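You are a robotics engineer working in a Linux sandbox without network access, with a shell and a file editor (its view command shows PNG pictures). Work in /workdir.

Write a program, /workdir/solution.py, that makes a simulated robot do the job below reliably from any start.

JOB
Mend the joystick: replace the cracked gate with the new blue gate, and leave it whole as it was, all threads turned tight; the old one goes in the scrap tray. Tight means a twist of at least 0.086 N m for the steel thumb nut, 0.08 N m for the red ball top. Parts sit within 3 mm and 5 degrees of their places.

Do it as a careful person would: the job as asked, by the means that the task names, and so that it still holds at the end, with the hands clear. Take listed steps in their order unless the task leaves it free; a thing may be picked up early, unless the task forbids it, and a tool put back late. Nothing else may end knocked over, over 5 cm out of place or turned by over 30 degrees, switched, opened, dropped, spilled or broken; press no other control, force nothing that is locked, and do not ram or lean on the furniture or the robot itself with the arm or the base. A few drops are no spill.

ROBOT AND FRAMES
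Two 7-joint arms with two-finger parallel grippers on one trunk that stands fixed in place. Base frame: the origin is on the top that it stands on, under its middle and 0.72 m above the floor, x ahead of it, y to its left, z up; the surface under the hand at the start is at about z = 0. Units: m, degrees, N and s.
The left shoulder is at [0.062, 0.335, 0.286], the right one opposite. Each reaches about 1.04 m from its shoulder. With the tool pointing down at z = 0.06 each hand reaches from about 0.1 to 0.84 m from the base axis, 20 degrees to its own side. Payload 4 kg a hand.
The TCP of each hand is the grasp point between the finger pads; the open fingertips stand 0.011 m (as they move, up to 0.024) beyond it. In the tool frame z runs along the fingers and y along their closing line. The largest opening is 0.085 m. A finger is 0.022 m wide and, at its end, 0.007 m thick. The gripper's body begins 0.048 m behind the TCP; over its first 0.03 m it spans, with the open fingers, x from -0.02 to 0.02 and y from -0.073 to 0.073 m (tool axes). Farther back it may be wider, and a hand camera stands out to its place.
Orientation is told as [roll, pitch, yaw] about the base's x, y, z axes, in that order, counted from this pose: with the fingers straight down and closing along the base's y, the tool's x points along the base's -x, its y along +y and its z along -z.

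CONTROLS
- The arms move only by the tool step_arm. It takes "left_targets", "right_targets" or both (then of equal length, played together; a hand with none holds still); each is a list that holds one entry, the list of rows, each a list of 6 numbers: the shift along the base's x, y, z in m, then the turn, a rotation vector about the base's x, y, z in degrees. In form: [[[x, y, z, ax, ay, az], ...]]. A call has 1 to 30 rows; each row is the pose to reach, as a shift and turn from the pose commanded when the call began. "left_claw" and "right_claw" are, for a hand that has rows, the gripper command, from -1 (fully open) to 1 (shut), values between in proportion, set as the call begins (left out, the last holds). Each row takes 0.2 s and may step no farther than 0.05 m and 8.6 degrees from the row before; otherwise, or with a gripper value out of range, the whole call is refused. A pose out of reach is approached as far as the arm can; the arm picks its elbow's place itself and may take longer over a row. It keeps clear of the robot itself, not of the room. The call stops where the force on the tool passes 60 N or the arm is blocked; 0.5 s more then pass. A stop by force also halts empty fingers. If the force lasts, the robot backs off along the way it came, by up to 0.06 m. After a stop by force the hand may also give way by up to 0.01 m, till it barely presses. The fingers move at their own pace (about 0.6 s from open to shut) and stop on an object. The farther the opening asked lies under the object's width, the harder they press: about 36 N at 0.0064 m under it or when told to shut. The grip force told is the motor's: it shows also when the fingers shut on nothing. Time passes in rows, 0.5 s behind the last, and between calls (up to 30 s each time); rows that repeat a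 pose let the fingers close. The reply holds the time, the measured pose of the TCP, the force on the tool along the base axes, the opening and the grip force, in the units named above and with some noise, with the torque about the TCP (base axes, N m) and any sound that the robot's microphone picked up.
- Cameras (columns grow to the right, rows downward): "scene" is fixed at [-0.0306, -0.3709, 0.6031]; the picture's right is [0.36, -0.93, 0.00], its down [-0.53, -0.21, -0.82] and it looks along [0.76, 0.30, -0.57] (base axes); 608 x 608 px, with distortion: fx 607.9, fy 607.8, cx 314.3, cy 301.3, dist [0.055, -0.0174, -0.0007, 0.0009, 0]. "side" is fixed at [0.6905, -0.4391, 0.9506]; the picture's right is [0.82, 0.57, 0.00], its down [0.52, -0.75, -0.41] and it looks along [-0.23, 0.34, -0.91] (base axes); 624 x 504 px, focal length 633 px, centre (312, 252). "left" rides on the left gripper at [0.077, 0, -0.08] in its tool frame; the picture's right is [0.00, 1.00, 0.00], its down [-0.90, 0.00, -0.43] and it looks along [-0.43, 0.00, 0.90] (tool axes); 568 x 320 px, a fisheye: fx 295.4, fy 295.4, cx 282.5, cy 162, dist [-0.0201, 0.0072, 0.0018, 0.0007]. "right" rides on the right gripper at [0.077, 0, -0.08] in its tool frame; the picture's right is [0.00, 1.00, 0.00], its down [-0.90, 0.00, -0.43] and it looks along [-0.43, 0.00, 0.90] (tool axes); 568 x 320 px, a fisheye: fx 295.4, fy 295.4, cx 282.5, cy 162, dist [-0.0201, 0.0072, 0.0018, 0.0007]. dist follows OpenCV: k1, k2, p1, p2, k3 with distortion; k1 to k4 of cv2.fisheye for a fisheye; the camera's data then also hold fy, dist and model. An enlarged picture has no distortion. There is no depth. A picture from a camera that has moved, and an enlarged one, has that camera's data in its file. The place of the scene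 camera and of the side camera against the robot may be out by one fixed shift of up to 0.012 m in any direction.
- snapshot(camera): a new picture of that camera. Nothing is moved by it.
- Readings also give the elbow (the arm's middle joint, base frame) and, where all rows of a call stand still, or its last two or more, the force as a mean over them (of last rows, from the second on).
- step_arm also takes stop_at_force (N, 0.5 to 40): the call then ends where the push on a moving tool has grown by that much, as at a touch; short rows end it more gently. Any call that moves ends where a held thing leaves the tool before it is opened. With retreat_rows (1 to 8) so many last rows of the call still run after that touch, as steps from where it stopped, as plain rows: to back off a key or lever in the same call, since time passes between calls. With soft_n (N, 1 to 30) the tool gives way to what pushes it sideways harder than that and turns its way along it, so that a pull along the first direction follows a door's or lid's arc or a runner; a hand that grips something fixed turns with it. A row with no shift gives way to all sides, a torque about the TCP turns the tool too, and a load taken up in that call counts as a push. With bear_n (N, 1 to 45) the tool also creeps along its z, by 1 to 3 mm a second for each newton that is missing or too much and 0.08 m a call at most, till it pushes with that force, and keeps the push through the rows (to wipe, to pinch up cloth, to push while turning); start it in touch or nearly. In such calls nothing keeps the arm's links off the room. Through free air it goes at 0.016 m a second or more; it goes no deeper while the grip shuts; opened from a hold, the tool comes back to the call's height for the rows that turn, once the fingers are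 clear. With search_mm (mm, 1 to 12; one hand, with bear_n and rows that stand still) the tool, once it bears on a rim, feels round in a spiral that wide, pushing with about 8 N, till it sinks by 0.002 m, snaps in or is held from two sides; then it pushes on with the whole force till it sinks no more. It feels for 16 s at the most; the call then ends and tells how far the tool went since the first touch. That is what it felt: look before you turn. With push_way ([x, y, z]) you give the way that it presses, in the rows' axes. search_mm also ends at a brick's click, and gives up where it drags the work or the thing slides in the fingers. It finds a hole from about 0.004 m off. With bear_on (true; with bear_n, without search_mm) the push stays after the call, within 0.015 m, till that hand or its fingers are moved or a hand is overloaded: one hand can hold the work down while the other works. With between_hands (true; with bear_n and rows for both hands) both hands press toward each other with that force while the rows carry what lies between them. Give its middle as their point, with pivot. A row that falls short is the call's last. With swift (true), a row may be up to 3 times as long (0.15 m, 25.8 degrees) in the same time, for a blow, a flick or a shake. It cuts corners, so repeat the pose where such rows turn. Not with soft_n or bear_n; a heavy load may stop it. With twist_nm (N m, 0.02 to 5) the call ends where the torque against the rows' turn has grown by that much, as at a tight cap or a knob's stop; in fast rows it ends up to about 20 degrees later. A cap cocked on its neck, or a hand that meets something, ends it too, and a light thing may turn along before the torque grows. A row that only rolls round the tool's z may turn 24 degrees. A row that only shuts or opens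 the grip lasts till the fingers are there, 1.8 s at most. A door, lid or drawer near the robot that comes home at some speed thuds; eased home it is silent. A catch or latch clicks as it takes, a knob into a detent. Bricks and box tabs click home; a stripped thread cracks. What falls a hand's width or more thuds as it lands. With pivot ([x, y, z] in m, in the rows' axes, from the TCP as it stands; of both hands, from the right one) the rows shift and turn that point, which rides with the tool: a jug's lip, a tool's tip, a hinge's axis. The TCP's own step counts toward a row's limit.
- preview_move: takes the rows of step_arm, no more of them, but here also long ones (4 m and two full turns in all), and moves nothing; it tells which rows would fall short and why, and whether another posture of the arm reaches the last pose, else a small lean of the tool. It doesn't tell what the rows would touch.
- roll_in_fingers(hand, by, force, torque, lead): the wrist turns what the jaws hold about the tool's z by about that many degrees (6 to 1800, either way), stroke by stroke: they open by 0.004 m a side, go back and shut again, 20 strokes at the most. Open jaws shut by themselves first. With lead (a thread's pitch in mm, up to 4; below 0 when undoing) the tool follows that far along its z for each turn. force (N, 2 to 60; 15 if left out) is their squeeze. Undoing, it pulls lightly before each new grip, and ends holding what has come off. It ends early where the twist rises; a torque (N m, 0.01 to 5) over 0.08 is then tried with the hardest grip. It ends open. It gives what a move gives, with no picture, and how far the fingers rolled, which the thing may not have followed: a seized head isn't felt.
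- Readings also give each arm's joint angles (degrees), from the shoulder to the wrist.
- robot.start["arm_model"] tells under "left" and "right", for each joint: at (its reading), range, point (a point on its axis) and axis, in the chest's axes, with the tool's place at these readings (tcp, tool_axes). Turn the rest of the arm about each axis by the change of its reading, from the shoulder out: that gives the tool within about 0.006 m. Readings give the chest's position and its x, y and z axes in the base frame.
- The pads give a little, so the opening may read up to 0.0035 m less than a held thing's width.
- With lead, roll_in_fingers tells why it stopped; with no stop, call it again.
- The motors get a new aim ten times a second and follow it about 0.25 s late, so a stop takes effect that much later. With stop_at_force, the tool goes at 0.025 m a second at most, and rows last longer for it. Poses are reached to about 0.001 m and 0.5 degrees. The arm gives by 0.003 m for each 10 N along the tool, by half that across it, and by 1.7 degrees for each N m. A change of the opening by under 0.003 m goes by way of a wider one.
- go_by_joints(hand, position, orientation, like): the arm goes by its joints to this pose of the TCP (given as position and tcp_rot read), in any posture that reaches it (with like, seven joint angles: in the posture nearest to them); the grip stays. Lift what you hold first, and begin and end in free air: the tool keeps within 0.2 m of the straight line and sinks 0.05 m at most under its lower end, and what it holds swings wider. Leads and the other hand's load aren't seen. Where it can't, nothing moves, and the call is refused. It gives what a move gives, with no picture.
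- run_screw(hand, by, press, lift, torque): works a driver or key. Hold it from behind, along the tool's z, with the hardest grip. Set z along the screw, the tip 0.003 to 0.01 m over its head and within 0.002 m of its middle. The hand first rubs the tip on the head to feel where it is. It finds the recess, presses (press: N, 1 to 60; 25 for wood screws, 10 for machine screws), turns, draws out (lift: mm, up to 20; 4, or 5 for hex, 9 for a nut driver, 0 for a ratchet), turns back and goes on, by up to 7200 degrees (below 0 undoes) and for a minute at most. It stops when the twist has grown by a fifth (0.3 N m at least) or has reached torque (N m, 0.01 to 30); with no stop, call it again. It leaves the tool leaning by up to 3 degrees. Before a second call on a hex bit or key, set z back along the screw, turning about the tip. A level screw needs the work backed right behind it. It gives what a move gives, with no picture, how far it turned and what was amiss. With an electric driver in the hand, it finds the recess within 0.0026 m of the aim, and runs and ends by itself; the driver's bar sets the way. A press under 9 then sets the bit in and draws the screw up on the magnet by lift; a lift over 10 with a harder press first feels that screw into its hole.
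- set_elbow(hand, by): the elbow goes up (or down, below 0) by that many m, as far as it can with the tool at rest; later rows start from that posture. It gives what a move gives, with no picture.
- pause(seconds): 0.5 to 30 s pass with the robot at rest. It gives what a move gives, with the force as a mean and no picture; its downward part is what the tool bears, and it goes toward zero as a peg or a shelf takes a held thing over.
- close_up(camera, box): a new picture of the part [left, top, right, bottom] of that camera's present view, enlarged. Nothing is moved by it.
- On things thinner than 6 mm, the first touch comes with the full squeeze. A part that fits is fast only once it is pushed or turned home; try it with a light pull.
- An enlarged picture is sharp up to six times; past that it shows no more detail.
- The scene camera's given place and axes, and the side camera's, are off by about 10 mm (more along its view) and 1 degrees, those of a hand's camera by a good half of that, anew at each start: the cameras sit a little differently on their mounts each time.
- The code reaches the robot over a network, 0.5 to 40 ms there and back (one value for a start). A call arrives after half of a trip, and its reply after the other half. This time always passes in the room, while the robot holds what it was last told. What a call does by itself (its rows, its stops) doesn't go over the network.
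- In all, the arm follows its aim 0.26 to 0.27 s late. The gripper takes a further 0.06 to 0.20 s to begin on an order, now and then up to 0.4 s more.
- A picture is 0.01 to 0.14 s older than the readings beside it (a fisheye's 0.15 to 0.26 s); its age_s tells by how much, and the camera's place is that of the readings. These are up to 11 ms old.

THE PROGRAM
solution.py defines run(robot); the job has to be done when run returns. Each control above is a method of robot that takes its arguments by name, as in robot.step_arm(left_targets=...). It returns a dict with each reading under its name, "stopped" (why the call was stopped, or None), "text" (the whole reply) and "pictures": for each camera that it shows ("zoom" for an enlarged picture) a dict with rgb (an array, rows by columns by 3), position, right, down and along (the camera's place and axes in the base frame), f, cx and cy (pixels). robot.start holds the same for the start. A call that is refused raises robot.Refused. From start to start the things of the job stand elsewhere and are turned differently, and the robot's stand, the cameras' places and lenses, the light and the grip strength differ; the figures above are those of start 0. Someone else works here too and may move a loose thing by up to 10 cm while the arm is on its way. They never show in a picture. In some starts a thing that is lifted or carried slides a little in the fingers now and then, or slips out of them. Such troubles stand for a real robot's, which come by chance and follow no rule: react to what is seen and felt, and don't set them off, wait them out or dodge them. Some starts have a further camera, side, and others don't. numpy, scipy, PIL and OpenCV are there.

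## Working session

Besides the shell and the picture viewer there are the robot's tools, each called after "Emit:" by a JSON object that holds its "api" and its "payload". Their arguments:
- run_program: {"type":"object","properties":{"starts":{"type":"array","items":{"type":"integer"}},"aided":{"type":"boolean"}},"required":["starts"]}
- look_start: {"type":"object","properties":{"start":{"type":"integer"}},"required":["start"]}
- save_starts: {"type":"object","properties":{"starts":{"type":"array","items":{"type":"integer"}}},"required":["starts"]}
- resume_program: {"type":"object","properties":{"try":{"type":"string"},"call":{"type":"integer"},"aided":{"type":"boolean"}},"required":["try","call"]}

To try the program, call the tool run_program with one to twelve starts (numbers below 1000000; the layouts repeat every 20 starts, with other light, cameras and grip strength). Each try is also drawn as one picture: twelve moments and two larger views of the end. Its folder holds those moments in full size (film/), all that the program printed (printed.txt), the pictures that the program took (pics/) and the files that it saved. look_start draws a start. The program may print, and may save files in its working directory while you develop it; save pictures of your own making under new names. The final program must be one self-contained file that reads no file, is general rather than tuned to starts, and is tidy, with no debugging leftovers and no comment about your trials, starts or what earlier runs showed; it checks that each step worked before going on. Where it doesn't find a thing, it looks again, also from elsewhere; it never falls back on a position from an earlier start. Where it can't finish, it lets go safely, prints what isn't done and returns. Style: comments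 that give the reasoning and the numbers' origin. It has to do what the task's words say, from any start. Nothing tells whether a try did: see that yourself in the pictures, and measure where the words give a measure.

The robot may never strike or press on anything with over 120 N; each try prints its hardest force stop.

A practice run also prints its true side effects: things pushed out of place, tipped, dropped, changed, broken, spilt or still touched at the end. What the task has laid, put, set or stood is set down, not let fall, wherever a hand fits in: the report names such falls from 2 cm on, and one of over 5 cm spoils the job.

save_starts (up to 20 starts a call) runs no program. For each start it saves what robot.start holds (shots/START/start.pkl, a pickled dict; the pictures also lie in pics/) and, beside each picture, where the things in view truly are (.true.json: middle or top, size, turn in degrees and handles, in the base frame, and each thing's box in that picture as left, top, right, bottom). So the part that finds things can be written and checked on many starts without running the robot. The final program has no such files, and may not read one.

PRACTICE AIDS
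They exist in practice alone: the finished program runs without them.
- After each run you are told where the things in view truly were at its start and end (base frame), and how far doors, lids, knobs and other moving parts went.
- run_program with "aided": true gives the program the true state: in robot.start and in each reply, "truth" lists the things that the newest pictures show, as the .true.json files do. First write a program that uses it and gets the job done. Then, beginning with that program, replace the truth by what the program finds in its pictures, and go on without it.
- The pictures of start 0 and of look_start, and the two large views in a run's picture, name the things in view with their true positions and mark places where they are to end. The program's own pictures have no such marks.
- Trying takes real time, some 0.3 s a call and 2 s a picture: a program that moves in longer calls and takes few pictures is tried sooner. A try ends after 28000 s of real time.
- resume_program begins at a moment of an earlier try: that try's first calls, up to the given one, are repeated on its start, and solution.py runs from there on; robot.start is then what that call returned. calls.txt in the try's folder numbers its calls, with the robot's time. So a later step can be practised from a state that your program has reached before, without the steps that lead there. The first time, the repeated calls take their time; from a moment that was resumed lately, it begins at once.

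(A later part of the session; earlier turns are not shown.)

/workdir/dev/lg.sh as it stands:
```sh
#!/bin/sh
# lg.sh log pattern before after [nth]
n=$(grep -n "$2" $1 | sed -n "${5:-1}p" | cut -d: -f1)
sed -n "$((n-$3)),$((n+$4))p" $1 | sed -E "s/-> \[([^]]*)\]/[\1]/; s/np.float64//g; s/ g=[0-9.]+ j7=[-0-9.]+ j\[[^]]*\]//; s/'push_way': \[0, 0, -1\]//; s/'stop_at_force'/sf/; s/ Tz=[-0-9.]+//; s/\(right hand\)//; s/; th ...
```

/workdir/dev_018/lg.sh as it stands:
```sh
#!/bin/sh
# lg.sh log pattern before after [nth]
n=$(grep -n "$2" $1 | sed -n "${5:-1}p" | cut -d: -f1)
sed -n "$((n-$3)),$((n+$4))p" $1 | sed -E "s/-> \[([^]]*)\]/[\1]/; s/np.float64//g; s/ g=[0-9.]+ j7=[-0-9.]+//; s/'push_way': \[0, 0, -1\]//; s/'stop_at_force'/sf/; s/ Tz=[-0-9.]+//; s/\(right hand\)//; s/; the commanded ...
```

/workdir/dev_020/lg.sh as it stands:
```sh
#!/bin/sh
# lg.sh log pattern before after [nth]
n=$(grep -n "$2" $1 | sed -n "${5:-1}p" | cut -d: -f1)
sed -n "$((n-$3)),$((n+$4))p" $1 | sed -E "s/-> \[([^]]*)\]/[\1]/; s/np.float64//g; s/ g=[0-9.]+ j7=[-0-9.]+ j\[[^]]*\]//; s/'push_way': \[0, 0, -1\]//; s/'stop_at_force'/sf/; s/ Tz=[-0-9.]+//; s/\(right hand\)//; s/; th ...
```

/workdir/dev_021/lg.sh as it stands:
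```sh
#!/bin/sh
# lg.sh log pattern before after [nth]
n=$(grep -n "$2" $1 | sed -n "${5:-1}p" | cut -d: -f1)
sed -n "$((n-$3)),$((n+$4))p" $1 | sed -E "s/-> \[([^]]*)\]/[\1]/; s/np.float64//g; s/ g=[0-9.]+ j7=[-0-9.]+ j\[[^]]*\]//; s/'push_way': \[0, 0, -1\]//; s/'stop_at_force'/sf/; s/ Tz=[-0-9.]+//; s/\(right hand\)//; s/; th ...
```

Emit:
{"api": "run_program", "payload": {"starts": [220,222,225,227,230,231,232,234,235,236,237,238], "aided": true}}

```text
start 220: the program ran to its end; ended at 237 s after 104 calls; force stops 0; side effects: none; picture: runs/022_start220/film.png
truly, at the start (base frame, m): joystick case middle [0.663, -0.158, 0.05], turned 1.0 degrees; blue gate middle [0.864, -0.127, 0.02], turned 5.0 degrees; clear gate cover middle [0.595, -0.16, 0.05], turned 1.0 degrees; white dust sleeve middle [0.595, -0.16, 0.067], turned 1.0 degrees; steel thumb nut middle [0.595, -0.2, 0.059], turned 1.0 degrees; steel thumb nut middle [0.594, -0.12, 0.059], turned 1.0 degrees; red ball top middle [0.595, -0.16, 0.099], turned 1.0 degrees; cracked gate middle [0.595, -0.16, 0.042], turned 1.0 degrees; scrap top [0.427, -0.185, 0.011], turned 5.0 degrees; leaflet middle [0.57, 0.162, 0.133], turned -13.0 degrees; scrap tray middle [0.427, -0.185, 0.02], turned 5.0 degrees; joystick repair board middle [0.655, -0.205, 0.008], turned 5.0 degrees; orange t-shirt middle [0.181, 0.008, 0.028]
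truly, at the end (base frame, m): joystick case middle [0.663, -0.158, 0.05], turned 1.0 degrees; blue gate middle [0.497, -0.329, 0.012], turned -85.0 degrees; clear gate cover middle [0.595, -0.16, 0.05], turned 1.0 degrees; white dust sleeve middle [0.595, -0.16, 0.067], turned 1.0 degrees; steel thumb nut middle [0.595, -0.2, 0.059], turned 1.0 degrees; steel thumb nut middle [0.594, -0.12, 0.059], turned 1.0 degrees; red ball top middle [0.595, -0.16, 0.099], turned 1.0 degrees; cracked gate middle [0.595, -0.16, 0.042], turned 1.0 degrees; scrap top [0.427, -0.185, 0.011], turned 5.0 degrees; joystick repair board middle [0.655, -0.205, 0.008], turned 5.0 degrees; scrap tray middle [0.427, -0.185, 0.02], turned 5.0 degrees; leaflet middle [0.57, 0.162, 0.133], turned -13.0 degrees
Trouble with the blue gate: it slipped (injected).
OK

start 222: the program ran to its end; ended at 269 s after 114 calls; force stops 0; side effects: none; picture: runs/022_start222/film.png
truly, at the start (base frame, m): joystick case middle [0.677, -0.193, 0.05], turned -2.0 degrees; blue gate middle [0.911, -0.137, 0.02], turned 1.0 degrees; clear gate cover middle [0.609, -0.191, 0.05], turned -2.0 degrees; white dust sleeve middle [0.609, -0.191, 0.067], turned -2.0 degrees; steel thumb nut middle [0.608, -0.231, 0.059], turned -2.0 degrees; steel thumb nut middle [0.611, -0.151, 0.059], turned -2.0 degrees; red ball top middle [0.609, -0.191, 0.099], turned -2.0 degrees; cracked gate middle [0.609, -0.191, 0.042], turned -2.0 degrees; scrap top [0.471, -0.164, 0.011], turned 1.0 degrees; scrap tray middle [0.471, -0.164, 0.02], turned 1.0 degrees; leaflet middle [0.691, 0.152, 0.133], turned 15.0 degrees; orange t-shirt middle [0.231, 0.008, 0.028]; joystick repair board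 middle [0.697, -0.2, 0.008], turned 1.0 degrees
truly, at the end (base frame, m): joystick case middle [0.677, -0.193, 0.05], turned -2.0 degrees; blue gate middle [0.595, -0.327, 0.012], turned 1.0 degrees; clear gate cover middle [0.609, -0.191, 0.05], turned -2.0 degrees; white dust sleeve middle [0.609, -0.191, 0.067], turned -2.0 degrees; steel thumb nut middle [0.608, -0.231, 0.059], turned -2.0 degrees; steel thumb nut middle [0.611, -0.151, 0.059], turned -2.0 degrees; red ball top middle [0.609, -0.191, 0.099], turned -2.0 degrees; cracked gate middle [0.609, -0.191, 0.042], turned -2.0 degrees; scrap top [0.471, -0.164, 0.011], turned 1.0 degrees; scrap tray middle [0.471, -0.164, 0.02], turned 1.0 degrees; joystick repair board middle [0.697, -0.2, 0.008], turned 1.0 degrees; leaflet middle [0.691, 0.152, 0.133], turned 15.0 degrees
Trouble with the blue gate: it slipped (injected).
OK

start 225: the program ran to its end; ended at 410 s after 158 calls; force stops 0; side effects: none; picture: runs/022_start225/film.png
truly, at the start (base frame, m): joystick case middle [0.656, -0.156, 0.05], turned -2.0 degrees; blue gate middle [0.873, -0.131, 0.02], turned 1.0 degrees; clear gate cover middle [0.588, -0.154, 0.05], turned -2.0 degrees; white dust sleeve middle [0.588, -0.154, 0.067], turned -2.0 degrees; steel thumb nut middle [0.587, -0.194, 0.059], turned -2.0 degrees; steel thumb nut middle [0.589, -0.114, 0.059], turned -2.0 degrees; red ball top middle [0.588, -0.154, 0.099], turned -2.0 degrees; cracked gate middle [0.588, -0.154, 0.042], turned -2.0 degrees; scrap top [0.433, -0.161, 0.011], turned 1.0 degrees; scrap tray middle [0.433, -0.161, 0.02], turned 1.0 degrees; leaflet middle [0.612, 0.143, 0.133], turned 13.0 degrees; joystick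 repair board middle [0.659, -0.196, 0.008], turned 1.0 degrees; orange t-shirt middle [0.181, 0.008, 0.028]
truly, at the end (base frame, m): joystick case middle [0.656, -0.156, 0.05], turned -2.0 degrees; blue gate middle [0.802, -0.137, 0.048], turned -93.0 degrees; clear gate cover middle [0.588, -0.154, 0.05], turned -2.0 degrees; white dust sleeve middle [0.588, -0.154, 0.067], turned -2.0 degrees; steel thumb nut middle [0.587, -0.194, 0.059], turned -2.0 degrees; steel thumb nut middle [0.589, -0.114, 0.059], turned -2.0 degrees; red ball top middle [0.588, -0.154, 0.099], turned -2.0 degrees; cracked gate middle [0.588, -0.154, 0.042], turned -2.0 degrees; scrap top [0.433, -0.161, 0.011], turned 1.0 degrees; joystick repair board middle [0.659, -0.195, 0.008], turned 1.0 degrees; scrap tray middle [0.433, -0.161, 0.02], turned 1.0 degrees; leaflet middle [0.612, 0.143, 0.133], turned 13.0 degrees
Trouble with the blue gate: it slipped (injected).
Trouble with the blue gate: there is no way to get at the blue gate.
Trouble with the blue gate: there is no way to get at the blue gate.
Trouble with the blue gate: there is no way to get at the blue gate.
Trouble with the blue gate: there is no way to get at the blue gate.
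Trouble with the blue gate: there is no way to get at the blue gate.
Trouble with the blue gate: there is no way to get at the blue gate.
Trouble with the blue gate: there is no way to get at the blue gate.
FAILED gave up on the blue gate

start 227: the program ran to its end; ended at 275 s after 115 calls; force stops 0; side effects: none; picture: runs/022_start227/film.png
truly, at the start (base frame, m): joystick case middle [0.64, -0.224, 0.05], turned -8.0 degrees; blue gate middle [0.837, -0.124, 0.02], turned 3.0 degrees; clear gate cover middle [0.572, -0.214, 0.05], turned -8.0 degrees; white dust sleeve middle [0.572, -0.214, 0.067], turned -8.0 degrees; steel thumb nut middle [0.566, -0.254, 0.059], turned -8.0 degrees; steel thumb nut middle [0.578, -0.175, 0.059], turned -8.0 degrees; red ball top middle [0.572, -0.214, 0.099], turned -8.0 degrees; cracked gate middle [0.572, -0.214, 0.042], turned -8.0 degrees; scrap top [0.399, -0.167, 0.011], turned 3.0 degrees; scrap tray middle [0.399, -0.167, 0.02], turned 3.0 degrees; leaflet middle [0.617, 0.16, 0.133], turned -9.0 degrees; joystick repair board middle [0.626, -0.195, 0.008], turned 3.0 degrees; orange t-shirt middle [0.181, 0.008, 0.028]
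truly, at the end (base frame, m): joystick case middle [0.64, -0.224, 0.05], turned -8.0 degrees; blue gate middle [0.645, -0.074, 0.012], turned -87.0 degrees; clear gate cover middle [0.572, -0.214, 0.05], turned -8.0 degrees; white dust sleeve middle [0.572, -0.214, 0.067], turned -8.0 degrees; steel thumb nut middle [0.566, -0.254, 0.059], turned -8.0 degrees; steel thumb nut middle [0.578, -0.175, 0.059], turned -8.0 degrees; red ball top middle [0.572, -0.214, 0.099], turned -8.0 degrees; cracked gate middle [0.572, -0.214, 0.042], turned -8.0 degrees; scrap top [0.399, -0.167, 0.011], turned 3.0 degrees; joystick repair board middle [0.626, -0.195, 0.008], turned 3.0 degrees; scrap tray middle [0.399, -0.167, 0.02], turned 3.0 degrees; leaflet middle [0.617, 0.16, 0.133], turned -9.0 degrees
Trouble with the blue gate: it slipped (injected).
OK

start 230: the program ran to its end; ended at 214 s after 92 calls; force stops 0; side effects: none; picture: runs/022_start230/film.png
truly, at the start (base frame, m): joystick case middle [0.687, -0.192, 0.05], turned 21.0 degrees; blue gate middle [0.86, -0.061, 0.02], turned 12.0 degrees; clear gate cover middle [0.624, -0.216, 0.05], turned 21.0 degrees; white dust sleeve middle [0.624, -0.216, 0.067], turned 21.0 degrees; steel thumb nut middle [0.638, -0.253, 0.059], turned 21.0 degrees; steel thumb nut middle [0.609, -0.179, 0.059], turned 21.0 degrees; red ball top middle [0.624, -0.216, 0.099], turned 21.0 degrees; cracked gate middle [0.624, -0.216, 0.042], turned 21.0 degrees; scrap top [0.435, -0.174, 0.011], turned 12.0 degrees; leaflet middle [0.687, 0.182, 0.133], turned 5.0 degrees; scrap tray middle [0.435, -0.174, 0.02], turned 12.0 degrees; joystick repair board middle [0.663, -0.165, 0.008],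 turned 12.0 degrees; orange t-shirt middle [0.181, 0.008, 0.028]
truly, at the end (base frame, m): joystick case middle [0.687, -0.192, 0.05], turned 21.0 degrees; blue gate middle [0.51, -0.297, 0.012], turned 12.0 degrees; clear gate cover middle [0.624, -0.216, 0.05], turned 21.0 degrees; white dust sleeve middle [0.624, -0.216, 0.067], turned 21.0 degrees; steel thumb nut middle [0.638, -0.253, 0.059], turned 21.0 degrees; steel thumb nut middle [0.609, -0.179, 0.059], turned 21.0 degrees; red ball top middle [0.624, -0.216, 0.099], turned 21.0 degrees; cracked gate middle [0.624, -0.216, 0.042], turned 21.0 degrees; scrap top [0.435, -0.174, 0.011], turned 12.0 degrees; joystick repair board middle [0.663, -0.165, 0.008], turned 12.0 degrees; scrap tray middle [0.435, -0.174, 0.02], turned 12.0 degrees
Trouble with the blue gate: it slipped (injected).
OK

start 231: the program ran to its end; ended at 331 s after 142 calls; force stops 0; side effects: none; picture: runs/022_start231/film.png
truly, at the start (base frame, m): joystick case middle [0.683, -0.179, 0.05], turned 7.0 degrees; blue gate middle [0.881, -0.122, 0.02], turned 3.0 degrees; clear gate cover middle [0.615, -0.187, 0.05], turned 7.0 degrees; white dust sleeve middle [0.615, -0.187, 0.067], turned 7.0 degrees; steel thumb nut middle [0.62, -0.227, 0.059], turned 7.0 degrees; steel thumb nut middle [0.611, -0.147, 0.059], turned 7.0 degrees; red ball top middle [0.615, -0.187, 0.099], turned 7.0 degrees; cracked gate middle [0.615, -0.187, 0.042], turned 7.0 degrees; scrap top [0.443, -0.165, 0.011], turned 3.0 degrees; scrap tray middle [0.443, -0.165, 0.02], turned 3.0 degrees; leaflet middle [0.663, 0.164, 0.133], turned -15.0 degrees; joystick repair board middle [0.67, -0.193, 0.008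], turned 3.0 degrees; orange t-shirt middle [0.181, 0.008, 0.028]
truly, at the end (base frame, m): joystick case middle [0.683, -0.179, 0.05], turned 7.0 degrees; blue gate middle [0.641, -0.319, 0.012], turned 3.0 degrees; clear gate cover middle [0.615, -0.187, 0.05], turned 7.0 degrees; white dust sleeve middle [0.615, -0.187, 0.067], turned 7.0 degrees; steel thumb nut middle [0.62, -0.227, 0.059], turned 7.0 degrees; steel thumb nut middle [0.611, -0.147, 0.059], turned 7.0 degrees; red ball top middle [0.615, -0.187, 0.099], turned 7.0 degrees; cracked gate middle [0.615, -0.187, 0.042], turned 7.0 degrees; scrap top [0.443, -0.165, 0.011], turned 3.0 degrees; joystick repair board middle [0.67, -0.193, 0.008], turned 3.0 degrees; scrap tray middle [0.443, -0.165, 0.02], turned 3.0 degrees; leaflet middle [0.663, 0.164, 0.133], turned -15.0 degrees
Trouble with the blue gate: it slipped (injected).
OK

start 232: the program ran to its end; ended at 278 s after 115 calls; force stops 0; side effects: none; picture: runs/022_start232/film.png
truly, at the start (base frame, m): joystick case middle [0.66, -0.167, 0.05], turned 28.0 degrees; blue gate middle [0.847, -0.063, 0.02], turned 10.0 degrees; clear gate cover middle [0.6, -0.199, 0.05], turned 28.0 degrees; white dust sleeve middle [0.6, -0.199, 0.067], turned 28.0 degrees; steel thumb nut middle [0.619, -0.234, 0.059], turned 28.0 degrees; steel thumb nut middle [0.582, -0.163, 0.059], turned 28.0 degrees; red ball top middle [0.6, -0.199, 0.099], turned 28.0 degrees; cracked gate middle [0.6, -0.199, 0.042], turned 28.0 degrees; scrap top [0.417, -0.159, 0.011], turned 10.0 degrees; scrap tray middle [0.417, -0.159, 0.02], turned 10.0 degrees; leaflet middle [0.656, 0.185, 0.133], turned 0.0 degrees; orange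 t-shirt middle [0.181, 0.008, 0.028]; joystick repair board middle [0.646, -0.159, 0.008], turned 10.0 degrees
truly, at the end (base frame, m): joystick case middle [0.66, -0.167, 0.05], turned 28.0 degrees; blue gate middle [0.485, -0.284, 0.012], turned 10.0 degrees; clear gate cover middle [0.6, -0.199, 0.05], turned 28.0 degrees; white dust sleeve middle [0.6, -0.199, 0.067], turned 28.0 degrees; steel thumb nut middle [0.619, -0.234, 0.059], turned 28.0 degrees; steel thumb nut middle [0.582, -0.163, 0.059], turned 28.0 degrees; red ball top middle [0.6, -0.199, 0.099], turned 28.0 degrees; cracked gate middle [0.6, -0.199, 0.042], turned 28.0 degrees; scrap top [0.417, -0.159, 0.011], turned 10.0 degrees; joystick repair board middle [0.646, -0.159, 0.008], turned 10.0 degrees; scrap tray middle [0.417, -0.159, 0.02], turned 10.0 degrees
Trouble with the blue gate: it slipped (injected).
OK

start 234: the program ran to its end; ended at 257 s after 119 calls; force stops 0; side effects: none; picture: runs/022_start234/film.png
truly, at the start (base frame, m): joystick case middle [0.667, -0.212, 0.05], turned 0.0 degrees; blue gate middle [0.845, -0.107, 0.02], turned 4.0 degrees; clear gate cover middle [0.599, -0.212, 0.05], turned 0.0 degrees; white dust sleeve middle [0.599, -0.212, 0.067], turned 0.0 degrees; steel thumb nut middle [0.6, -0.252, 0.059], turned 0.0 degrees; steel thumb nut middle [0.599, -0.172, 0.059], turned 0.0 degrees; red ball top middle [0.599, -0.212, 0.099], turned 0.0 degrees; cracked gate middle [0.599, -0.212, 0.042], turned 0.0 degrees; scrap top [0.664, -0.009, 0.01], turned 118.0 degrees; leaflet middle [0.669, 0.181, 0.133], turned 0.0 degrees; scrap tray middle [0.664, -0.008, 0.018], turned 118.0 degrees; joystick repair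 board middle [0.634, -0.181, 0.008], turned 4.0 degrees; orange t-shirt middle [0.181, 0.008, 0.028]
truly, at the end (base frame, m): joystick case middle [0.667, -0.212, 0.05], turned 0.0 degrees; blue gate middle [0.463, -0.105, 0.012], turned 4.0 degrees; clear gate cover middle [0.599, -0.212, 0.05], turned 0.0 degrees; white dust sleeve middle [0.599, -0.212, 0.067], turned 0.0 degrees; steel thumb nut middle [0.599, -0.252, 0.059], turned 0.0 degrees; steel thumb nut middle [0.599, -0.172, 0.059], turned 0.0 degrees; red ball top middle [0.599, -0.212, 0.099], turned 0.0 degrees; cracked gate middle [0.599, -0.212, 0.042], turned 0.0 degrees; scrap top [0.664, -0.009, 0.01], turned 118.0 degrees; joystick repair board middle [0.634, -0.181, 0.008], turned 4.0 degrees; scrap tray middle [0.664, -0.008, 0.018], turned 118.0 degrees
Trouble with the blue gate: the blue gate does not come free.
Trouble with the blue gate: it slipped (injected).
OK

start 235: the program ran to its end; ended at 269 s after 122 calls; force stops 0; side effects: none; picture: runs/022_start235/film.png
truly, at the start (base frame, m): joystick case middle [0.666, -0.191, 0.05], turned 11.0 degrees; blue gate middle [0.849, -0.102, 0.02], turned 5.0 degrees; clear gate cover middle [0.6, -0.204, 0.05], turned 11.0 degrees; white dust sleeve middle [0.6, -0.204, 0.067], turned 11.0 degrees; steel thumb nut middle [0.607, -0.244, 0.059], turned 11.0 degrees; steel thumb nut middle [0.592, -0.165, 0.059], turned 11.0 degrees; red ball top middle [0.6, -0.204, 0.099], turned 11.0 degrees; cracked gate middle [0.6, -0.204, 0.042], turned 11.0 degrees; scrap top [0.412, -0.157, 0.011], turned 5.0 degrees; scrap tray middle [0.412, -0.157, 0.02], turned 5.0 degrees; leaflet middle [0.682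, 0.169, 0.133], turned 17.0 degrees; joystick repair board middle [0.639, -0.179, 0.008], turned 5.0 degrees; orange t-shirt middle [0.181, 0.008, 0.028]
truly, at the end (base frame, m): joystick case middle [0.666, -0.191, 0.05], turned 11.0 degrees; blue gate middle [0.478, -0.286, 0.012], turned 5.0 degrees; clear gate cover middle [0.6, -0.204, 0.05], turned 11.0 degrees; white dust sleeve middle [0.6, -0.204, 0.067], turned 11.0 degrees; steel thumb nut middle [0.607, -0.244, 0.059], turned 11.0 degrees; steel thumb nut middle [0.592, -0.165, 0.059], turned 11.0 degrees; red ball top middle [0.6, -0.204, 0.099], turned 11.0 degrees; cracked gate middle [0.6, -0.204, 0.042], turned 11.0 degrees; scrap top [0.412, -0.157, 0.011], turned 5.0 degrees; joystick repair board middle [0.639, -0.179, 0.008], turned 5.0 degrees; scrap tray middle [0.412, -0.157, 0.02], turned 5.0 degrees
Trouble with the blue gate: it slipped (injected).
OK

start 236: the program ran to its end; ended at 281 s after 177 calls; force stops 0; side effects: as gate is still touched; picture: runs/022_start236/film.png
truly, at the start (base frame, m): joystick case middle [0.669, -0.197, 0.05], turned 8.0 degrees; blue gate middle [0.891, -0.111, 0.02], turned 6.0 degrees; clear gate cover middle [0.602, -0.206, 0.05], turned 8.0 degrees; white dust sleeve middle [0.602, -0.206, 0.067], turned 8.0 degrees; steel thumb nut middle [0.607, -0.246, 0.059], turned 8.0 degrees; steel thumb nut middle [0.596, -0.167, 0.059], turned 8.0 degrees; red ball top middle [0.602, -0.206, 0.099], turned 8.0 degrees; cracked gate middle [0.602, -0.206, 0.042], turned 8.0 degrees; scrap top [0.455, -0.175, 0.011], turned 6.0 degrees; scrap tray middle [0.455, -0.175, 0.02], turned 6.0 degrees; leaflet middle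 [0.691, 0.142, 0.133], turned -3.0 degrees; orange t-shirt middle [0.181, 0.008, 0.028]
truly, at the end (base frame, m): joystick case middle [0.669, -0.197, 0.05], turned 8.0 degrees; blue gate middle [0.602, -0.206, 0.117], turned 8.0 degrees; clear gate cover middle [0.602, -0.206, 0.05], turned 8.0 degrees; white dust sleeve middle [0.602, -0.206, 0.067], turned 8.0 degrees; steel thumb nut middle [0.607, -0.246, 0.059], turned 8.0 degrees; steel thumb nut middle [0.596, -0.167, 0.059], turned 8.0 degrees; red ball top middle [0.602, -0.206, 0.099], turned 8.0 degrees; cracked gate middle [0.602, -0.206, 0.042], turned 8.0 degrees; scrap top [0.455, -0.175, 0.011], turned 6.0 degrees; joystick repair board middle [0.683, -0.192, 0.008], turned 6.0 degrees; scrap tray middle [0.455, -0.175, 0.02], turned 6.0 degrees; leaflet middle [0.691, 0.142, 0.133], turned -3.0 degrees
Trouble with the blue gate: it slipped (injected).
Trouble with the blue gate: the blue gate did not touch down where it should.
Trouble with the blue gate: the blue gate did not touch down where it should.
Trouble with the blue gate: the blue gate did not touch down where it should.
Trouble with the blue gate: the blue gate did not touch down where it should.
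Trouble with the blue gate: the blue gate did not touch down where it should.
Trouble with the blue gate: the blue gate did not touch down where it should.
Trouble with the blue gate: the blue gate did not touch down where it should.
FAILED gave up on the blue gate

start 237: the program ran to its end; ended at 214 s after 92 calls; force stops 0; side effects: none; picture: runs/022_start237/film.png
truly, at the start (base frame, m): joystick case middle [0.681, -0.201, 0.05], turned 16.0 degrees; blue gate middle [0.866, -0.118, 0.02], turned 4.0 degrees; clear gate cover middle [0.615, -0.219, 0.05], turned 16.0 degrees; white dust sleeve middle [0.615, -0.219, 0.067], turned 16.0 degrees; steel thumb nut middle [0.626, -0.258, 0.059], turned 16.0 degrees; steel thumb nut middle [0.605, -0.181, 0.059], turned 16.0 degrees; red ball top middle [0.615, -0.219, 0.099], turned 16.0 degrees; cracked gate middle [0.615, -0.219, 0.042], turned 16.0 degrees; scrap top [0.429, -0.166, 0.011], turned 4.0 degrees; leaflet middle [0.579, 0.161, 0.133], turned -13.0 degrees; scrap tray middle [0.429, -0.166, 0.02], turned 4.0 degrees; joystick repair board middle [0.656, -0.192, 0.008], turned 4.0 degrees; orange t-shirt middle [0.181, 0.008, 0.028]
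truly, at the end (base frame, m): joystick case middle [0.681, -0.201, 0.05], turned 16.0 degrees; blue gate middle [0.492, -0.296, 0.012], turned 4.0 degrees; clear gate cover middle [0.615, -0.219, 0.05], turned 16.0 degrees; white dust sleeve middle [0.615, -0.219, 0.067], turned 16.0 degrees; steel thumb nut middle [0.626, -0.258, 0.059], turned 16.0 degrees; steel thumb nut middle [0.605, -0.181, 0.059], turned 16.0 degrees; red ball top middle [0.615, -0.219, 0.099], turned 16.0 degrees; cracked gate middle [0.615, -0.219, 0.042], turned 16.0 degrees; scrap top [0.429, -0.166, 0.011], turned 4.0 degrees; joystick repair board middle [0.656, -0.192, 0.008], turned 4.0 degrees; scrap tray middle [0.429, -0.166, 0.02], turned 4.0 degrees; leaflet middle [0.579, 0.161, 0.133], turned -13.0 degrees
Trouble with the blue gate: it slipped (injected).
OK

start 238: the program ran to its end; ended at 281 s after 114 calls; force stops 0; side effects: none; picture: runs/022_start238/film.png
truly, at the start (base frame, m): joystick case middle [0.64, -0.242, 0.05], turned -8.0 degrees; blue gate middle [0.843, -0.146, 0.02], turned 2.0 degrees; clear gate cover middle [0.572, -0.234, 0.05], turned -8.0 degrees; white dust sleeve middle [0.572, -0.234, 0.067], turned -8.0 degrees; steel thumb nut middle [0.567, -0.273, 0.059], turned -8.0 degrees; steel thumb nut middle [0.577, -0.194, 0.059], turned -8.0 degrees; red ball top middle [0.572, -0.234, 0.099], turned -8.0 degrees; cracked gate middle [0.572, -0.234, 0.042], turned -8.0 degrees; scrap top [0.404, -0.181, 0.011], turned 2.0 degrees; leaflet middle [0.67, 0.123, 0.133], turned 18.0 degrees; scrap tray middle [0.404, -0.181, 0.02], turned 2.0 degrees; joystick repair board middle [0.63, -0.213, 0.008], turned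 2.0 degrees
truly, at the end (base frame, m): joystick case middle [0.64, -0.242, 0.05], turned -8.0 degrees; blue gate middle [0.606, -0.093, 0.012], turned -177.0 degrees; clear gate cover middle [0.572, -0.234, 0.05], turned -8.0 degrees; white dust sleeve middle [0.572, -0.234, 0.067], turned -8.0 degrees; steel thumb nut middle [0.567, -0.273, 0.059], turned -8.0 degrees; steel thumb nut middle [0.577, -0.194, 0.059], turned -8.0 degrees; red ball top middle [0.572, -0.234, 0.099], turned -8.0 degrees; cracked gate middle [0.572, -0.234, 0.042], turned -8.0 degrees; scrap top [0.404, -0.181, 0.011], turned 2.0 degrees; joystick repair board middle [0.63, -0.213, 0.008], turned 2.0 degrees; scrap tray middle [0.404, -0.181, 0.02], turned 2.0 degrees; leaflet middle [0.67, 0.123, 0.133], turned 18.0 degrees
Trouble with the blue gate: it slipped (injected).
OK
```

```bash
cd /workdir; for s in 220 222 225 227 230 231 232 234 235 236 237 238; do echo "== $s"; grep -E -A2 'INJECT' runs/022_start$s/log.txt | grep -E 'INJECT|true'; grep -E 'PINCH|DRAG|SWIVEL|SPOT|TROUBLE' runs/022_start$s/log.txt | cut -c1-100 | head -8; done
```

```text
== 220
INJECT blue gate 5 case [276.  24.] z 27
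        true blue gate1 [0.87, -0.129, 0.02] -77.0 0
SWIVEL [-123.   30.] [-168.   30.]
SWIVEL [-165.   30.] [-179.   30.]
!! TROUBLE blue gate it slipped (injected)
SPOT blue gate [-0.17 -0.11] 270.0
== 222
INJECT blue gate 8 case [282.  57.] z 26
        true blue gate1 [0.893, -0.143, 0.02] -80.0 9
SWIVEL [-127.   43.] [-172.   43.]
!! TROUBLE blue gate it slipped (injected)
SWIVEL [] []
PINCH blue gate [ 880.3 -143.    38.3] [-170.   30.    6.] 26 0.054
SPOT blue gate [-0.105 -0.125] 0.0
SPOT blue gate [-0.105 -0.125] 0.0
== 225
INJECT blue gate 14 case [208.  19.] z 69
        true blue gate1 [0.802, -0.137, 0.048] -93.0 47
SWIVEL [-127.   30.] [-172.   30.]
!! TROUBLE blue gate it slipped (injected)
SWIVEL [] []
!! TROUBLE blue gate there is no way to get at the blue gate
SWIVEL [] []
!! TROUBLE blue gate there is no way to get at the blue gate
SWIVEL [] []
!! TROUBLE blue gate there is no way to get at the blue gate
== 227
INJECT blue gate 10 case [200.  99.] z 69
        true blue gate1 [0.769, -0.135, 0.017] -100.0 5
SWIVEL [-125.   30.] [-170.   30.]
!! TROUBLE blue gate it slipped (injected)
SWIVEL [] []
PINCH blue gate [ 810.2 -142.2   40.1] [-10. -15.  -0.] -9 0.054
SPOT blue gate [0.035 0.12 ] 270.0
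SPOT blue gate [0.025 0.12 ] 90.0
== 230
INJECT blue gate 6 case [266.  56.] z 62
        true blue gate1 [0.852, -0.069, 0.02] -57.0 0
SWIVEL [-115.   38.] [-160.   38.]
!! TROUBLE blue gate it slipped (injected)
SPOT blue gate [-0.18  -0.095] 0.0
== 231
INJECT blue gate 14 case [181.  18.] z 69
        true blue gate1 [0.794, -0.148, 0.061] -77.0 14
SWIVEL [-125.   34.] [-170.   34.]
!! TROUBLE blue gate it slipped (injected)
SWIVEL [] []
PINCH blue gate [ 798.3 -148.2   80.7] [-167.   15.   -3.] 30 0.054
SPOT blue gate [-0.035 -0.125] 0.0
SPOT blue gate [-0.035 -0.125] 0.0
== 232
INJECT blue gate 10 case [214.   2.] z 69
        true blue gate1 [0.791, -0.074, 0.042] -82.0 33
SWIVEL [-118.   31.] [-163.   31.]
!! TROUBLE blue gate it slipped (injected)
SWIVEL [] []
PINCH blue gate [783.1 -70.5  67.1] [-171.   15.   12.] 46 0.054
SPOT blue gate [-0.18  -0.095] 0.0
SPOT blue gate [-0.18  -0.095] 0.0
== 234
INJECT blue gate 14 case [-118.   95.] z 57
        true blue gate1 [0.48, -0.118, 0.012] 3.0 0
SWIVEL [-124.   30.] [-169.   30.]
!! TROUBLE blue gate the blue gate does not come free
SPOT blue gate [-0.165  0.085] 0.0
!! TROUBLE blue gate it slipped (injected)
SWIVEL [] []
PINCH blue gate [ 479.5 -112.6   29.2] [-87.   0.   0.] 0 0.054
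SPOT blue gate [-0.165  0.085] 0.0
SPOT blue gate [-0.165  0.085] 0.0
== 235
INJECT blue gate 14 case [148.  30.] z 70
        true blue gate1 [0.739, -0.146, 0.062] -68.0 0
SWIVEL [-123.   30.] [-168.   30.]
!! TROUBLE blue gate it slipped (injected)
SPOT blue gate [-0.17  -0.095] 0.0
== 236
INJECT blue gate 7 case [287.  47.] z 28
        true blue gate1 [0.877, -0.119, 0.02] -72.0 0
SWIVEL [-122.   41.] [-167.   41.]
!! TROUBLE blue gate it slipped (injected)
SPOT blue gate [-0.083 -0.006] 2.211266178940379
!! TROUBLE blue gate the blue gate did not touch down where it should
SPOT blue gate [-0.083 -0.006] 2.1933312791868573
!! TROUBLE blue gate the blue gate did not touch down where it should
SPOT blue gate [-0.083 -0.006] 2.1991564113568156
!! TROUBLE blue gate the blue gate did not touch down where it should
== 237
INJECT blue gate 4 case [270.  27.] z 63
        true blue gate1 [0.868, -0.12, 0.02] -68.0 0
SWIVEL [-124.   30.] [-169.   30.]
!! TROUBLE blue gate it slipped (injected)
SPOT blue gate [-0.17  -0.095] 0.0
== 238
INJECT blue gate 10 case [206.  96.] z 69
        true blue gate1 [0.771, -0.151, 0.016] -96.0 5
SWIVEL [-126.   30.] [-171.   30.]
!! TROUBLE blue gate it slipped (injected)
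SWIVEL [] []
PINCH blue gate [ 808.8 -157.    40.7] [174.  15.  -5.] 8 0.054
SPOT blue gate [0.015 0.12 ] 90.0
SPOT blue gate [-0.02  0.12] 180.0
```

```bash
cd /workdir; W=220 sh dev/lg.sh runs/022_start234/log.txt 'come free' 42 12; echo; W=220 sh dev/lg.sh runs/022_start225/log.txt 'INJECT' 3 50
```

```text
  t=48.9 6x[-3.1, 53.0, 218.3]/20 w85.3  [600.9, -164.0, 380.0] [0.1, 20.1, -90.0] F=[-0.7, 0.0, 0.0] o=85.2 
  pic p008_surveys_
  t=51.6 5x[-100.1, -100.1, -140.1]/0 w85.3  [501.8, -262.5, 236.4] [0.2, 20.2, -90.0] F=[0.2, 0.8, 0.0] o=85.2 
  pic p009_surveys_
  t=54.3 5x[199.8, -0.2, 0.2]/0 w85.3  [702.2, -264.8, 237.7] [-0.1, 20.1, -90.0] F=[0.2, 1.1, -0.8] o=85.2 
  pic p010_surveys_
  t=57.2 6x[-120.2, 170.0, 0.0]/0 w85.3  [580.3, -95.4, 238.8] [0.2, 20.0, -90.0] F=[0.9, 0.1, 0.0] o=85.2 
  pic p011_surveys_
SEARCH board [(0.7, [633.3, -178.8, -0.0], 4.0), (0.49, [638.2, -64.7, 1.8], 2.2), (0.47, [630.2, -124.4, -0.4], 3.6)]
SEARCH scrap tray [(0.87, [663.1, -10.5, 7.6], -61.7)]
SEARCH blue gate [(0.75, [844.8, -107.1, 15.0], 3.9)]
  t=73.3 10x[243.7, -18.0, -83.5]/74   [823.5, -112.0, 155.7] [-0.1, 20.1, -164.1] F=[-0.8, 1.4, -0.5] o=85.2 
  pic p012_close_views_
SEARCH blue gate [(0.76, [843.9, -108.1, 15.0], 3.6), (0.27, [846.5, -141.7, 17.1], 3.3), (0.19, [842.3, -76.8, 16.9], 3.7)]
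SWIVEL [-124.   30.] [-169.   30.]
  t=78.9 7x[20.8, 5.8, -0.0]/41 w85.3  [843.4, -106.2, 154.8] [0.3, 30.4, -124.2] F=[-0.6, 0.0, 0.5] o=85.2 
  t=84.3 24x[0.0, 0.0, -119.9]  {sf: 4} [843.8, -106.8, 34.8] [0.3, 30.5, -124.1] F=[-0.3, -0.3, 0.3] o=85.2 
  t=85.3 2x[-0.9, -1.3, 2.8] w77.0 {sf: 10} [842.5, -107.6, 37.5] [0.4, 29.9, -124.1] F=[-0.3, -0.3, 0.9] o=77.4 
        true blue gate1 [0.844, -0.107, 0.02] 2.0 0
  t=86.6 4x[2.6, 0.1, 0.0]/15  {sf: 10} [844.7, -107.8, 39.2] [-0.3, 30.1, -139.5] F=[0.1, -0.4, 1.5] o=77.7 
        true blue gate1 [0.844, -0.107, 0.02] -7.0 0
  t=88.2 4x[2.6, 0.1, 0.0]/15  {sf: 10} [847.7, -107.1, 38.4] [0.0, 30.3, -154.3] F=[-0.3, 1.9, 1.9] o=77.7 
        true blue gate1 [0.846, -0.108, 0.02] -23.0 0
  t=89.5 4x[2.6, 0.2, 0.0]/15  {sf: 10} [853.5, -109.4, 39.6] [0.2, 30.4, -169.0] F=[3.8, -0.7, 1.2] o=77.7 
        true blue gate1 [0.853, -0.108, 0.02] -36.0 0
  t=91.0 1x[0.0, 0.0, 0.0] w85.3  [853.4, -109.5, 39.2] [0.2, 30.4, -168.8] F=[0.31, -0.09, 0.48] o=85.3 
        true steel thumb nut1 [0.599, -0.252, 0.059] 0.0 0
  t=92.4 4x[0.0, 0.0, 20.0]  {sf: 6} [851.0, -108.4, 57.6] [0.2, 30.4, -169.3] F=[0.1, 0.7, -0.6] o=85.3 
  t=93.5 3x[0.0, 0.0, 97.2]   [850.1, -109.0, 154.0] [0.1, 30.1, -169.4] F=[0.6, -0.7, -0.7] o=85.3 
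  t=94.8 3x[-28.5, -5.9, 0.0]/11   [822.0, -114.2, 155.7] [0.2, 20.2, -164.2] F=[0.1, -0.5, 1.2] o=85.3 
  pic p013_close_views_
SEARCH blue gate [(0.73, [852.2, -109.2, 15.0], -36.2), (0.23, [841.8, -123.4, 17.5], -36.3), (0.19, [833.0, -135.4, 17.4], -36.3)]
== take blue gate
  t=99.4 7x[25.0, -1.2, -0.0]/39 w64.0  [847.1, -115.0, 155.9] [0.2, 29.3, -126.2] F=[0.1, -0.3, 0.1] o=64.5 
  t=104.9 21x[0.0, 0.0, -101.9]  {sf: 4} [848.0, -115.2, 53.7] [0.2, 29.4, -126.3] F=[-1.0, -0.8, 0.1] o=64.5 
  t=106.2 4x[4.3, 5.9, -13.1]  {sf: 4} [852.0, -109.1, 39.6] [0.1, 29.3, -126.3] F=[-0.1, 0.5, -0.1] o=64.5 
  t=107.7 1x[0.0, 0.0, 0.0] w0.0  [852.8, -109.2, 41.4] [0.4, 29.4, -126.2] F=[-0.23, 0.25, 1.19] o=53.7 
        true blue gate1 [0.853, -0.109, 0.02] -36.0 0
  pic p014_measure_grasp_blue
GRASP blue gate True [ 13.23  -0.   -22.81  29.     0.  ] [-0.95 -0.14 -0.46 -0.08 -0.08] 0.74
  t=110.7 10x[0.0, 0.0, 48.4]  {sf: 6} [852.1, -110.7, 52.7] [0.4, 29.4, -126.1] F=[3.8, 0.5, -0.7] o=53.7 stopped in row 6 FORCE
        true blue gate1 [0.853, -0.11, 0.031] -36.0 6
!! TROUBLE blue gate the blue gate does not come free
  t=114.1 14x[0.0, 0.0, 69.3]  {sf: 6} [851.8, -110.2, 124.1] [0.4, 29.4, -126.2] F=[1.0, -0.1, -0.5] o=53.7 
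        true blue gate1 [0.853, -0.109, 0.102] -36.0 9
  t=114.8 1x[0.0, 0.0, 33.0]   [851.0, -110.2, 154.7] [0.0, 29.2, -126.3] F=[-0.5, 0.6, -2.3] o=53.7 
        true blue gate1 [0.852, -0.109, 0.133] -36.0 8
  t=117.0 7x[-253.1, -103.7, 0.0]/37   [598.6, -213.2, 157.0] [-0.2, 29.1, -89.7] F=[-0.5, -0.1, -0.7] o=53.7 
        true blue gate1 [0.599, -0.212, 0.135] 0.0 8
  pic p015_check_case_blue
CASE [ 5.991e+02 -2.128e+02  3.500e-01] 5 0.08
  pic p016_measure_grasp_blue
GRASP blue gate False [ 12.27  -0.14 -23.27  28.92  -0.08] [-0.04  0.35 -1.36 -3.45  0.19] 0.62
SPOT blue gate [-0.165  0.085] 0.0
  t=121.7 1x[0.0, 0.0, 1.0]  {sf: 6} [599.3, -212.9, 156.8] [-0.1, 29.1, -89.8] F=[-0.2, -0.5, -0.8] o=53.7 

        true blue gate1 [0.878, -0.133, 0.033] -41.0 0
  t=118.6 14x[-81.0, -5.9, 41.9]/45  {sf: 8} [795.8, -140.6, 94.4] [-0.3, 32.1, -176.3] F=[0.5, 0.8, -0.9] o=53.9 
        true blue gate1 [0.796, -0.14, 0.074] -86.0 0
INJECT blue gate 14 case [208.  19.] z 69
  t=119.7 1x[0.0, 0.0, 0.0] w73.9  [795.9, -140.7, 94.6] [-0.3, 32.1, -176.3] F=[-0.08, -0.21, -0.23] o=74.1 
        true blue gate1 [0.802, -0.137, 0.048] -93.0 47
!! TROUBLE blue gate it slipped (injected)
  t=122.7 1x[0.0, 0.0, 0.0] w83.1  [796.1, -140.4, 94.5] [-0.3, 32.1, -176.3] F=[0.21, 0.03, -0.01] o=83.0 
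  t=124.3 5x[0.0, 0.0, 20.0]  {sf: 6} [796.9, -140.1, 114.4] [-0.3, 32.1, -176.3] F=[-0.6, -0.6, -0.5] o=83.0 
  t=125.2 2x[0.0, 0.0, 40.5]   [795.7, -139.9, 154.2] [-0.3, 32.1, -176.3] F=[0.0, 0.3, 0.0] o=83.0 
  t=129.0 16x[-207.4, -13.4, 0.0]/89 w64.0  [589.0, -153.7, 154.0] [0.2, 0.0, -91.5] F=[-0.4, 0.2, -0.2] o=63.7 
  pic p015_check_case_
CASE [ 588.31 -153.89   -1.77] 6 0.13
  t=133.5 13x[184.4, 6.8, 0.8]/76   [773.6, -146.4, 155.6] [0.1, 20.0, -165.2] F=[0.5, 0.2, 0.0] o=63.7 
  pic p016_close_views_
  t=136.8 8x[-15.1, -47.9, -0.2]/45   [759.4, -193.6, 154.9] [0.6, 40.3, -125.0] F=[0.2, 0.4, 0.0] o=63.7 
  pic p017_close_views_
  t=141.6 11x[-21.4, 82.1, 0.1]/80   [736.1, -111.9, 153.8] [0.3, 40.0, 154.6] F=[1.0, -0.1, -0.8] o=63.7 
  pic p018_close_views_
FALLEN blue gate [ 797. -141.   70.] | 0.83 [ 801.9 -137.8   46.5] t47 1
SWIVEL [] []
!! TROUBLE blue gate there is no way to get at the blue gate
  t=167.8 1x[0.0, 0.0, 0.0] w72.7  [737.1, -112.6, 155.1] [0.3, 40.0, 154.6] F=[-0.12, -0.14, 0.1] o=72.7 
  t=172.6 21x[-148.6, -41.4, 0.2]/118 w64.0  [588.0, -153.3, 155.8] [0.2, 0.3, -91.4] F=[0.4, 0.4, 0.2] o=64.1 
  pic p019_check_case_
CASE [ 588.16 -153.84   -1.77] 6 0.15
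  t=177.0 13x[186.5, 9.9, -0.0]/76   [775.2, -144.3, 155.1] [0.2, 20.0, -165.0] F=[0.7, -0.3, -0.7] o=64.1 
  pic p020_close_views_
  t=180.2 8x[-14.8, -47.7, -0.1]/45   [759.5, -190.2, 155.2] [0.6, 40.3, -125.0] F=[0.8, -0.3, 0.4] o=64.1 
  pic p021_close_views_
  t=184.5 11x[-21.4, 82.1, 0.0]/80   [738.0, -109.4, 154.2] [0.4, 40.1, 154.8] F=[0.0, -0.2, 0.3] o=64.1 
  pic p022_close_views_
FALLEN blue gate [ 798. -138.   43.] | 0.83 [ 801.8 -137.7   47. ] t47 1
SWIVEL [] []
!! TROUBLE blue gate there is no way to get at the blue gate
  t=210.6 1x[0.0, 0.0, 0.0] w73.1  [738.5, -109.5, 154.2] [0.4, 40.0, 154.9] F=[0.28, -0.08, -0.03] o=72.6 
  t=215.3 21x[-150.3, -44.4, 0.1]/118 w64.0  [588.4, -153.5, 156.2] [0.3, 0.0, -91.6] F=[0.7, 0.0, -0.6] o=64.2 
  pic p023_check_case_
CASE [ 588.42 -153.83   -1.8 ] 6 0.13
  t=219.7 13x[186.4, 10.0, -0.1]/76   [776.1, -143.3, 155.7] [0.1, 20.0, -165.4] F=[0.7, 0.2, -0.2] o=64.2 
  pic p024_close_views_
  t=223.1 8x[-14.9, -47.8, -0.0]/45   [760.6, -191.7, 155.8] [0.3, 40.3, -125.1] F=[-0.1, 0.7, 0.0] o=64.2 
  pic p025_close_views_
  t=227.5 11x[-21.5, 82.2, -0.0]/80   [739.0, -109.3, 154.9] [0.3, 40.1, 155.0] F=[0.4, 0.9, -0.5] o=64.2 
  pic p026_close_views_
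FALLEN blue gate [ 798. -138.   44.] | 0.85 [ 801.9 -137.5   46.6] t47 1 | 0.83 [ 801.9 -137.7   46.8] t47 1
SWIVEL [] []
!! TROUBLE blue gate there is no way to get at the blue gate
  t=251.8 1x[0.0, 0.0, 0.0] w73.2  [738.9, -109.6, 154.8] [0.4, 40.0, 155.0] F=[0.15, -0.17, -0.13] o=72.6 
  t=256.6 21x[-150.0, -44.5, 0.0]/118 w64.0  [588.3, -154.3, 155.9] [0.1, 0.0, -91.5] F=[-0.6, -0.3, 0.7] o=64.0 
  pic p027_check_case_
CASE [ 588.49 -153.94   -1.76] 6 0.15
  t=260.9 13x[186.3, 10.3, -0.0]/76   [773.5, -143.2, 154.0] [0.1, 20.0, -165.2] F=[0.1, 0.2, -0.5] o=64.0 
  pic p028_close_views_
```

```bash
cd /workdir; ls; ls dev; wc -l dev/{head,dbg,arm,see,things,fallen,bench,job}.py; cat dev/mk.sh
```

```text
dev
dev_018
dev_020
dev_021
mont.py
pics
runs
shots
solution.py
start0
truth.py
arm.py
bench.py
dbg.py
drops.pkl
e1.py
e2.py
e3.py
e4.py
e5.py
e6.py
ed.py
fallen.py
falls.pkl
head.py
job.py
job_v1.py
l1.py
lg.sh
mk.sh
off.py
see.py
slides.py
sum.sh
t1.py
t10.py
t11.py
t12.py
t13.py
t14.py
t15.py
t16.py
t17.py
t18.py
t19.py
t2.py
t20.py
t21.py
t22.py
t23.py
t24.py
t3.py
t4.py
t5.py
t6.py
t7.py
t8.py
t9.py
things.py
v0.py
v2
x0.py
    79 dev/head.py
    22 dev/dbg.py
   228 dev/arm.py
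   221 dev/see.py
   329 dev/things.py
   146 dev/fallen.py
   250 dev/bench.py
   705 dev/job.py
  1980 total
# mk.sh [clean | extra.py]
cd /workdir
if [ "$1" = clean ]; then cat dev/head.py dev/arm.py dev/see.py dev/things.py dev/fallen.py dev/bench.py dev/job.py | grep -v '#DEV$' > solution.py
else cat dev/head.py dev/dbg.py dev/arm.py dev/see.py dev/things.py dev/fallen.py dev/bench.py dev/job.py $1 > solution.py; fi
python3 -c "import ast;ast.parse(open('solution.py').read())"
```

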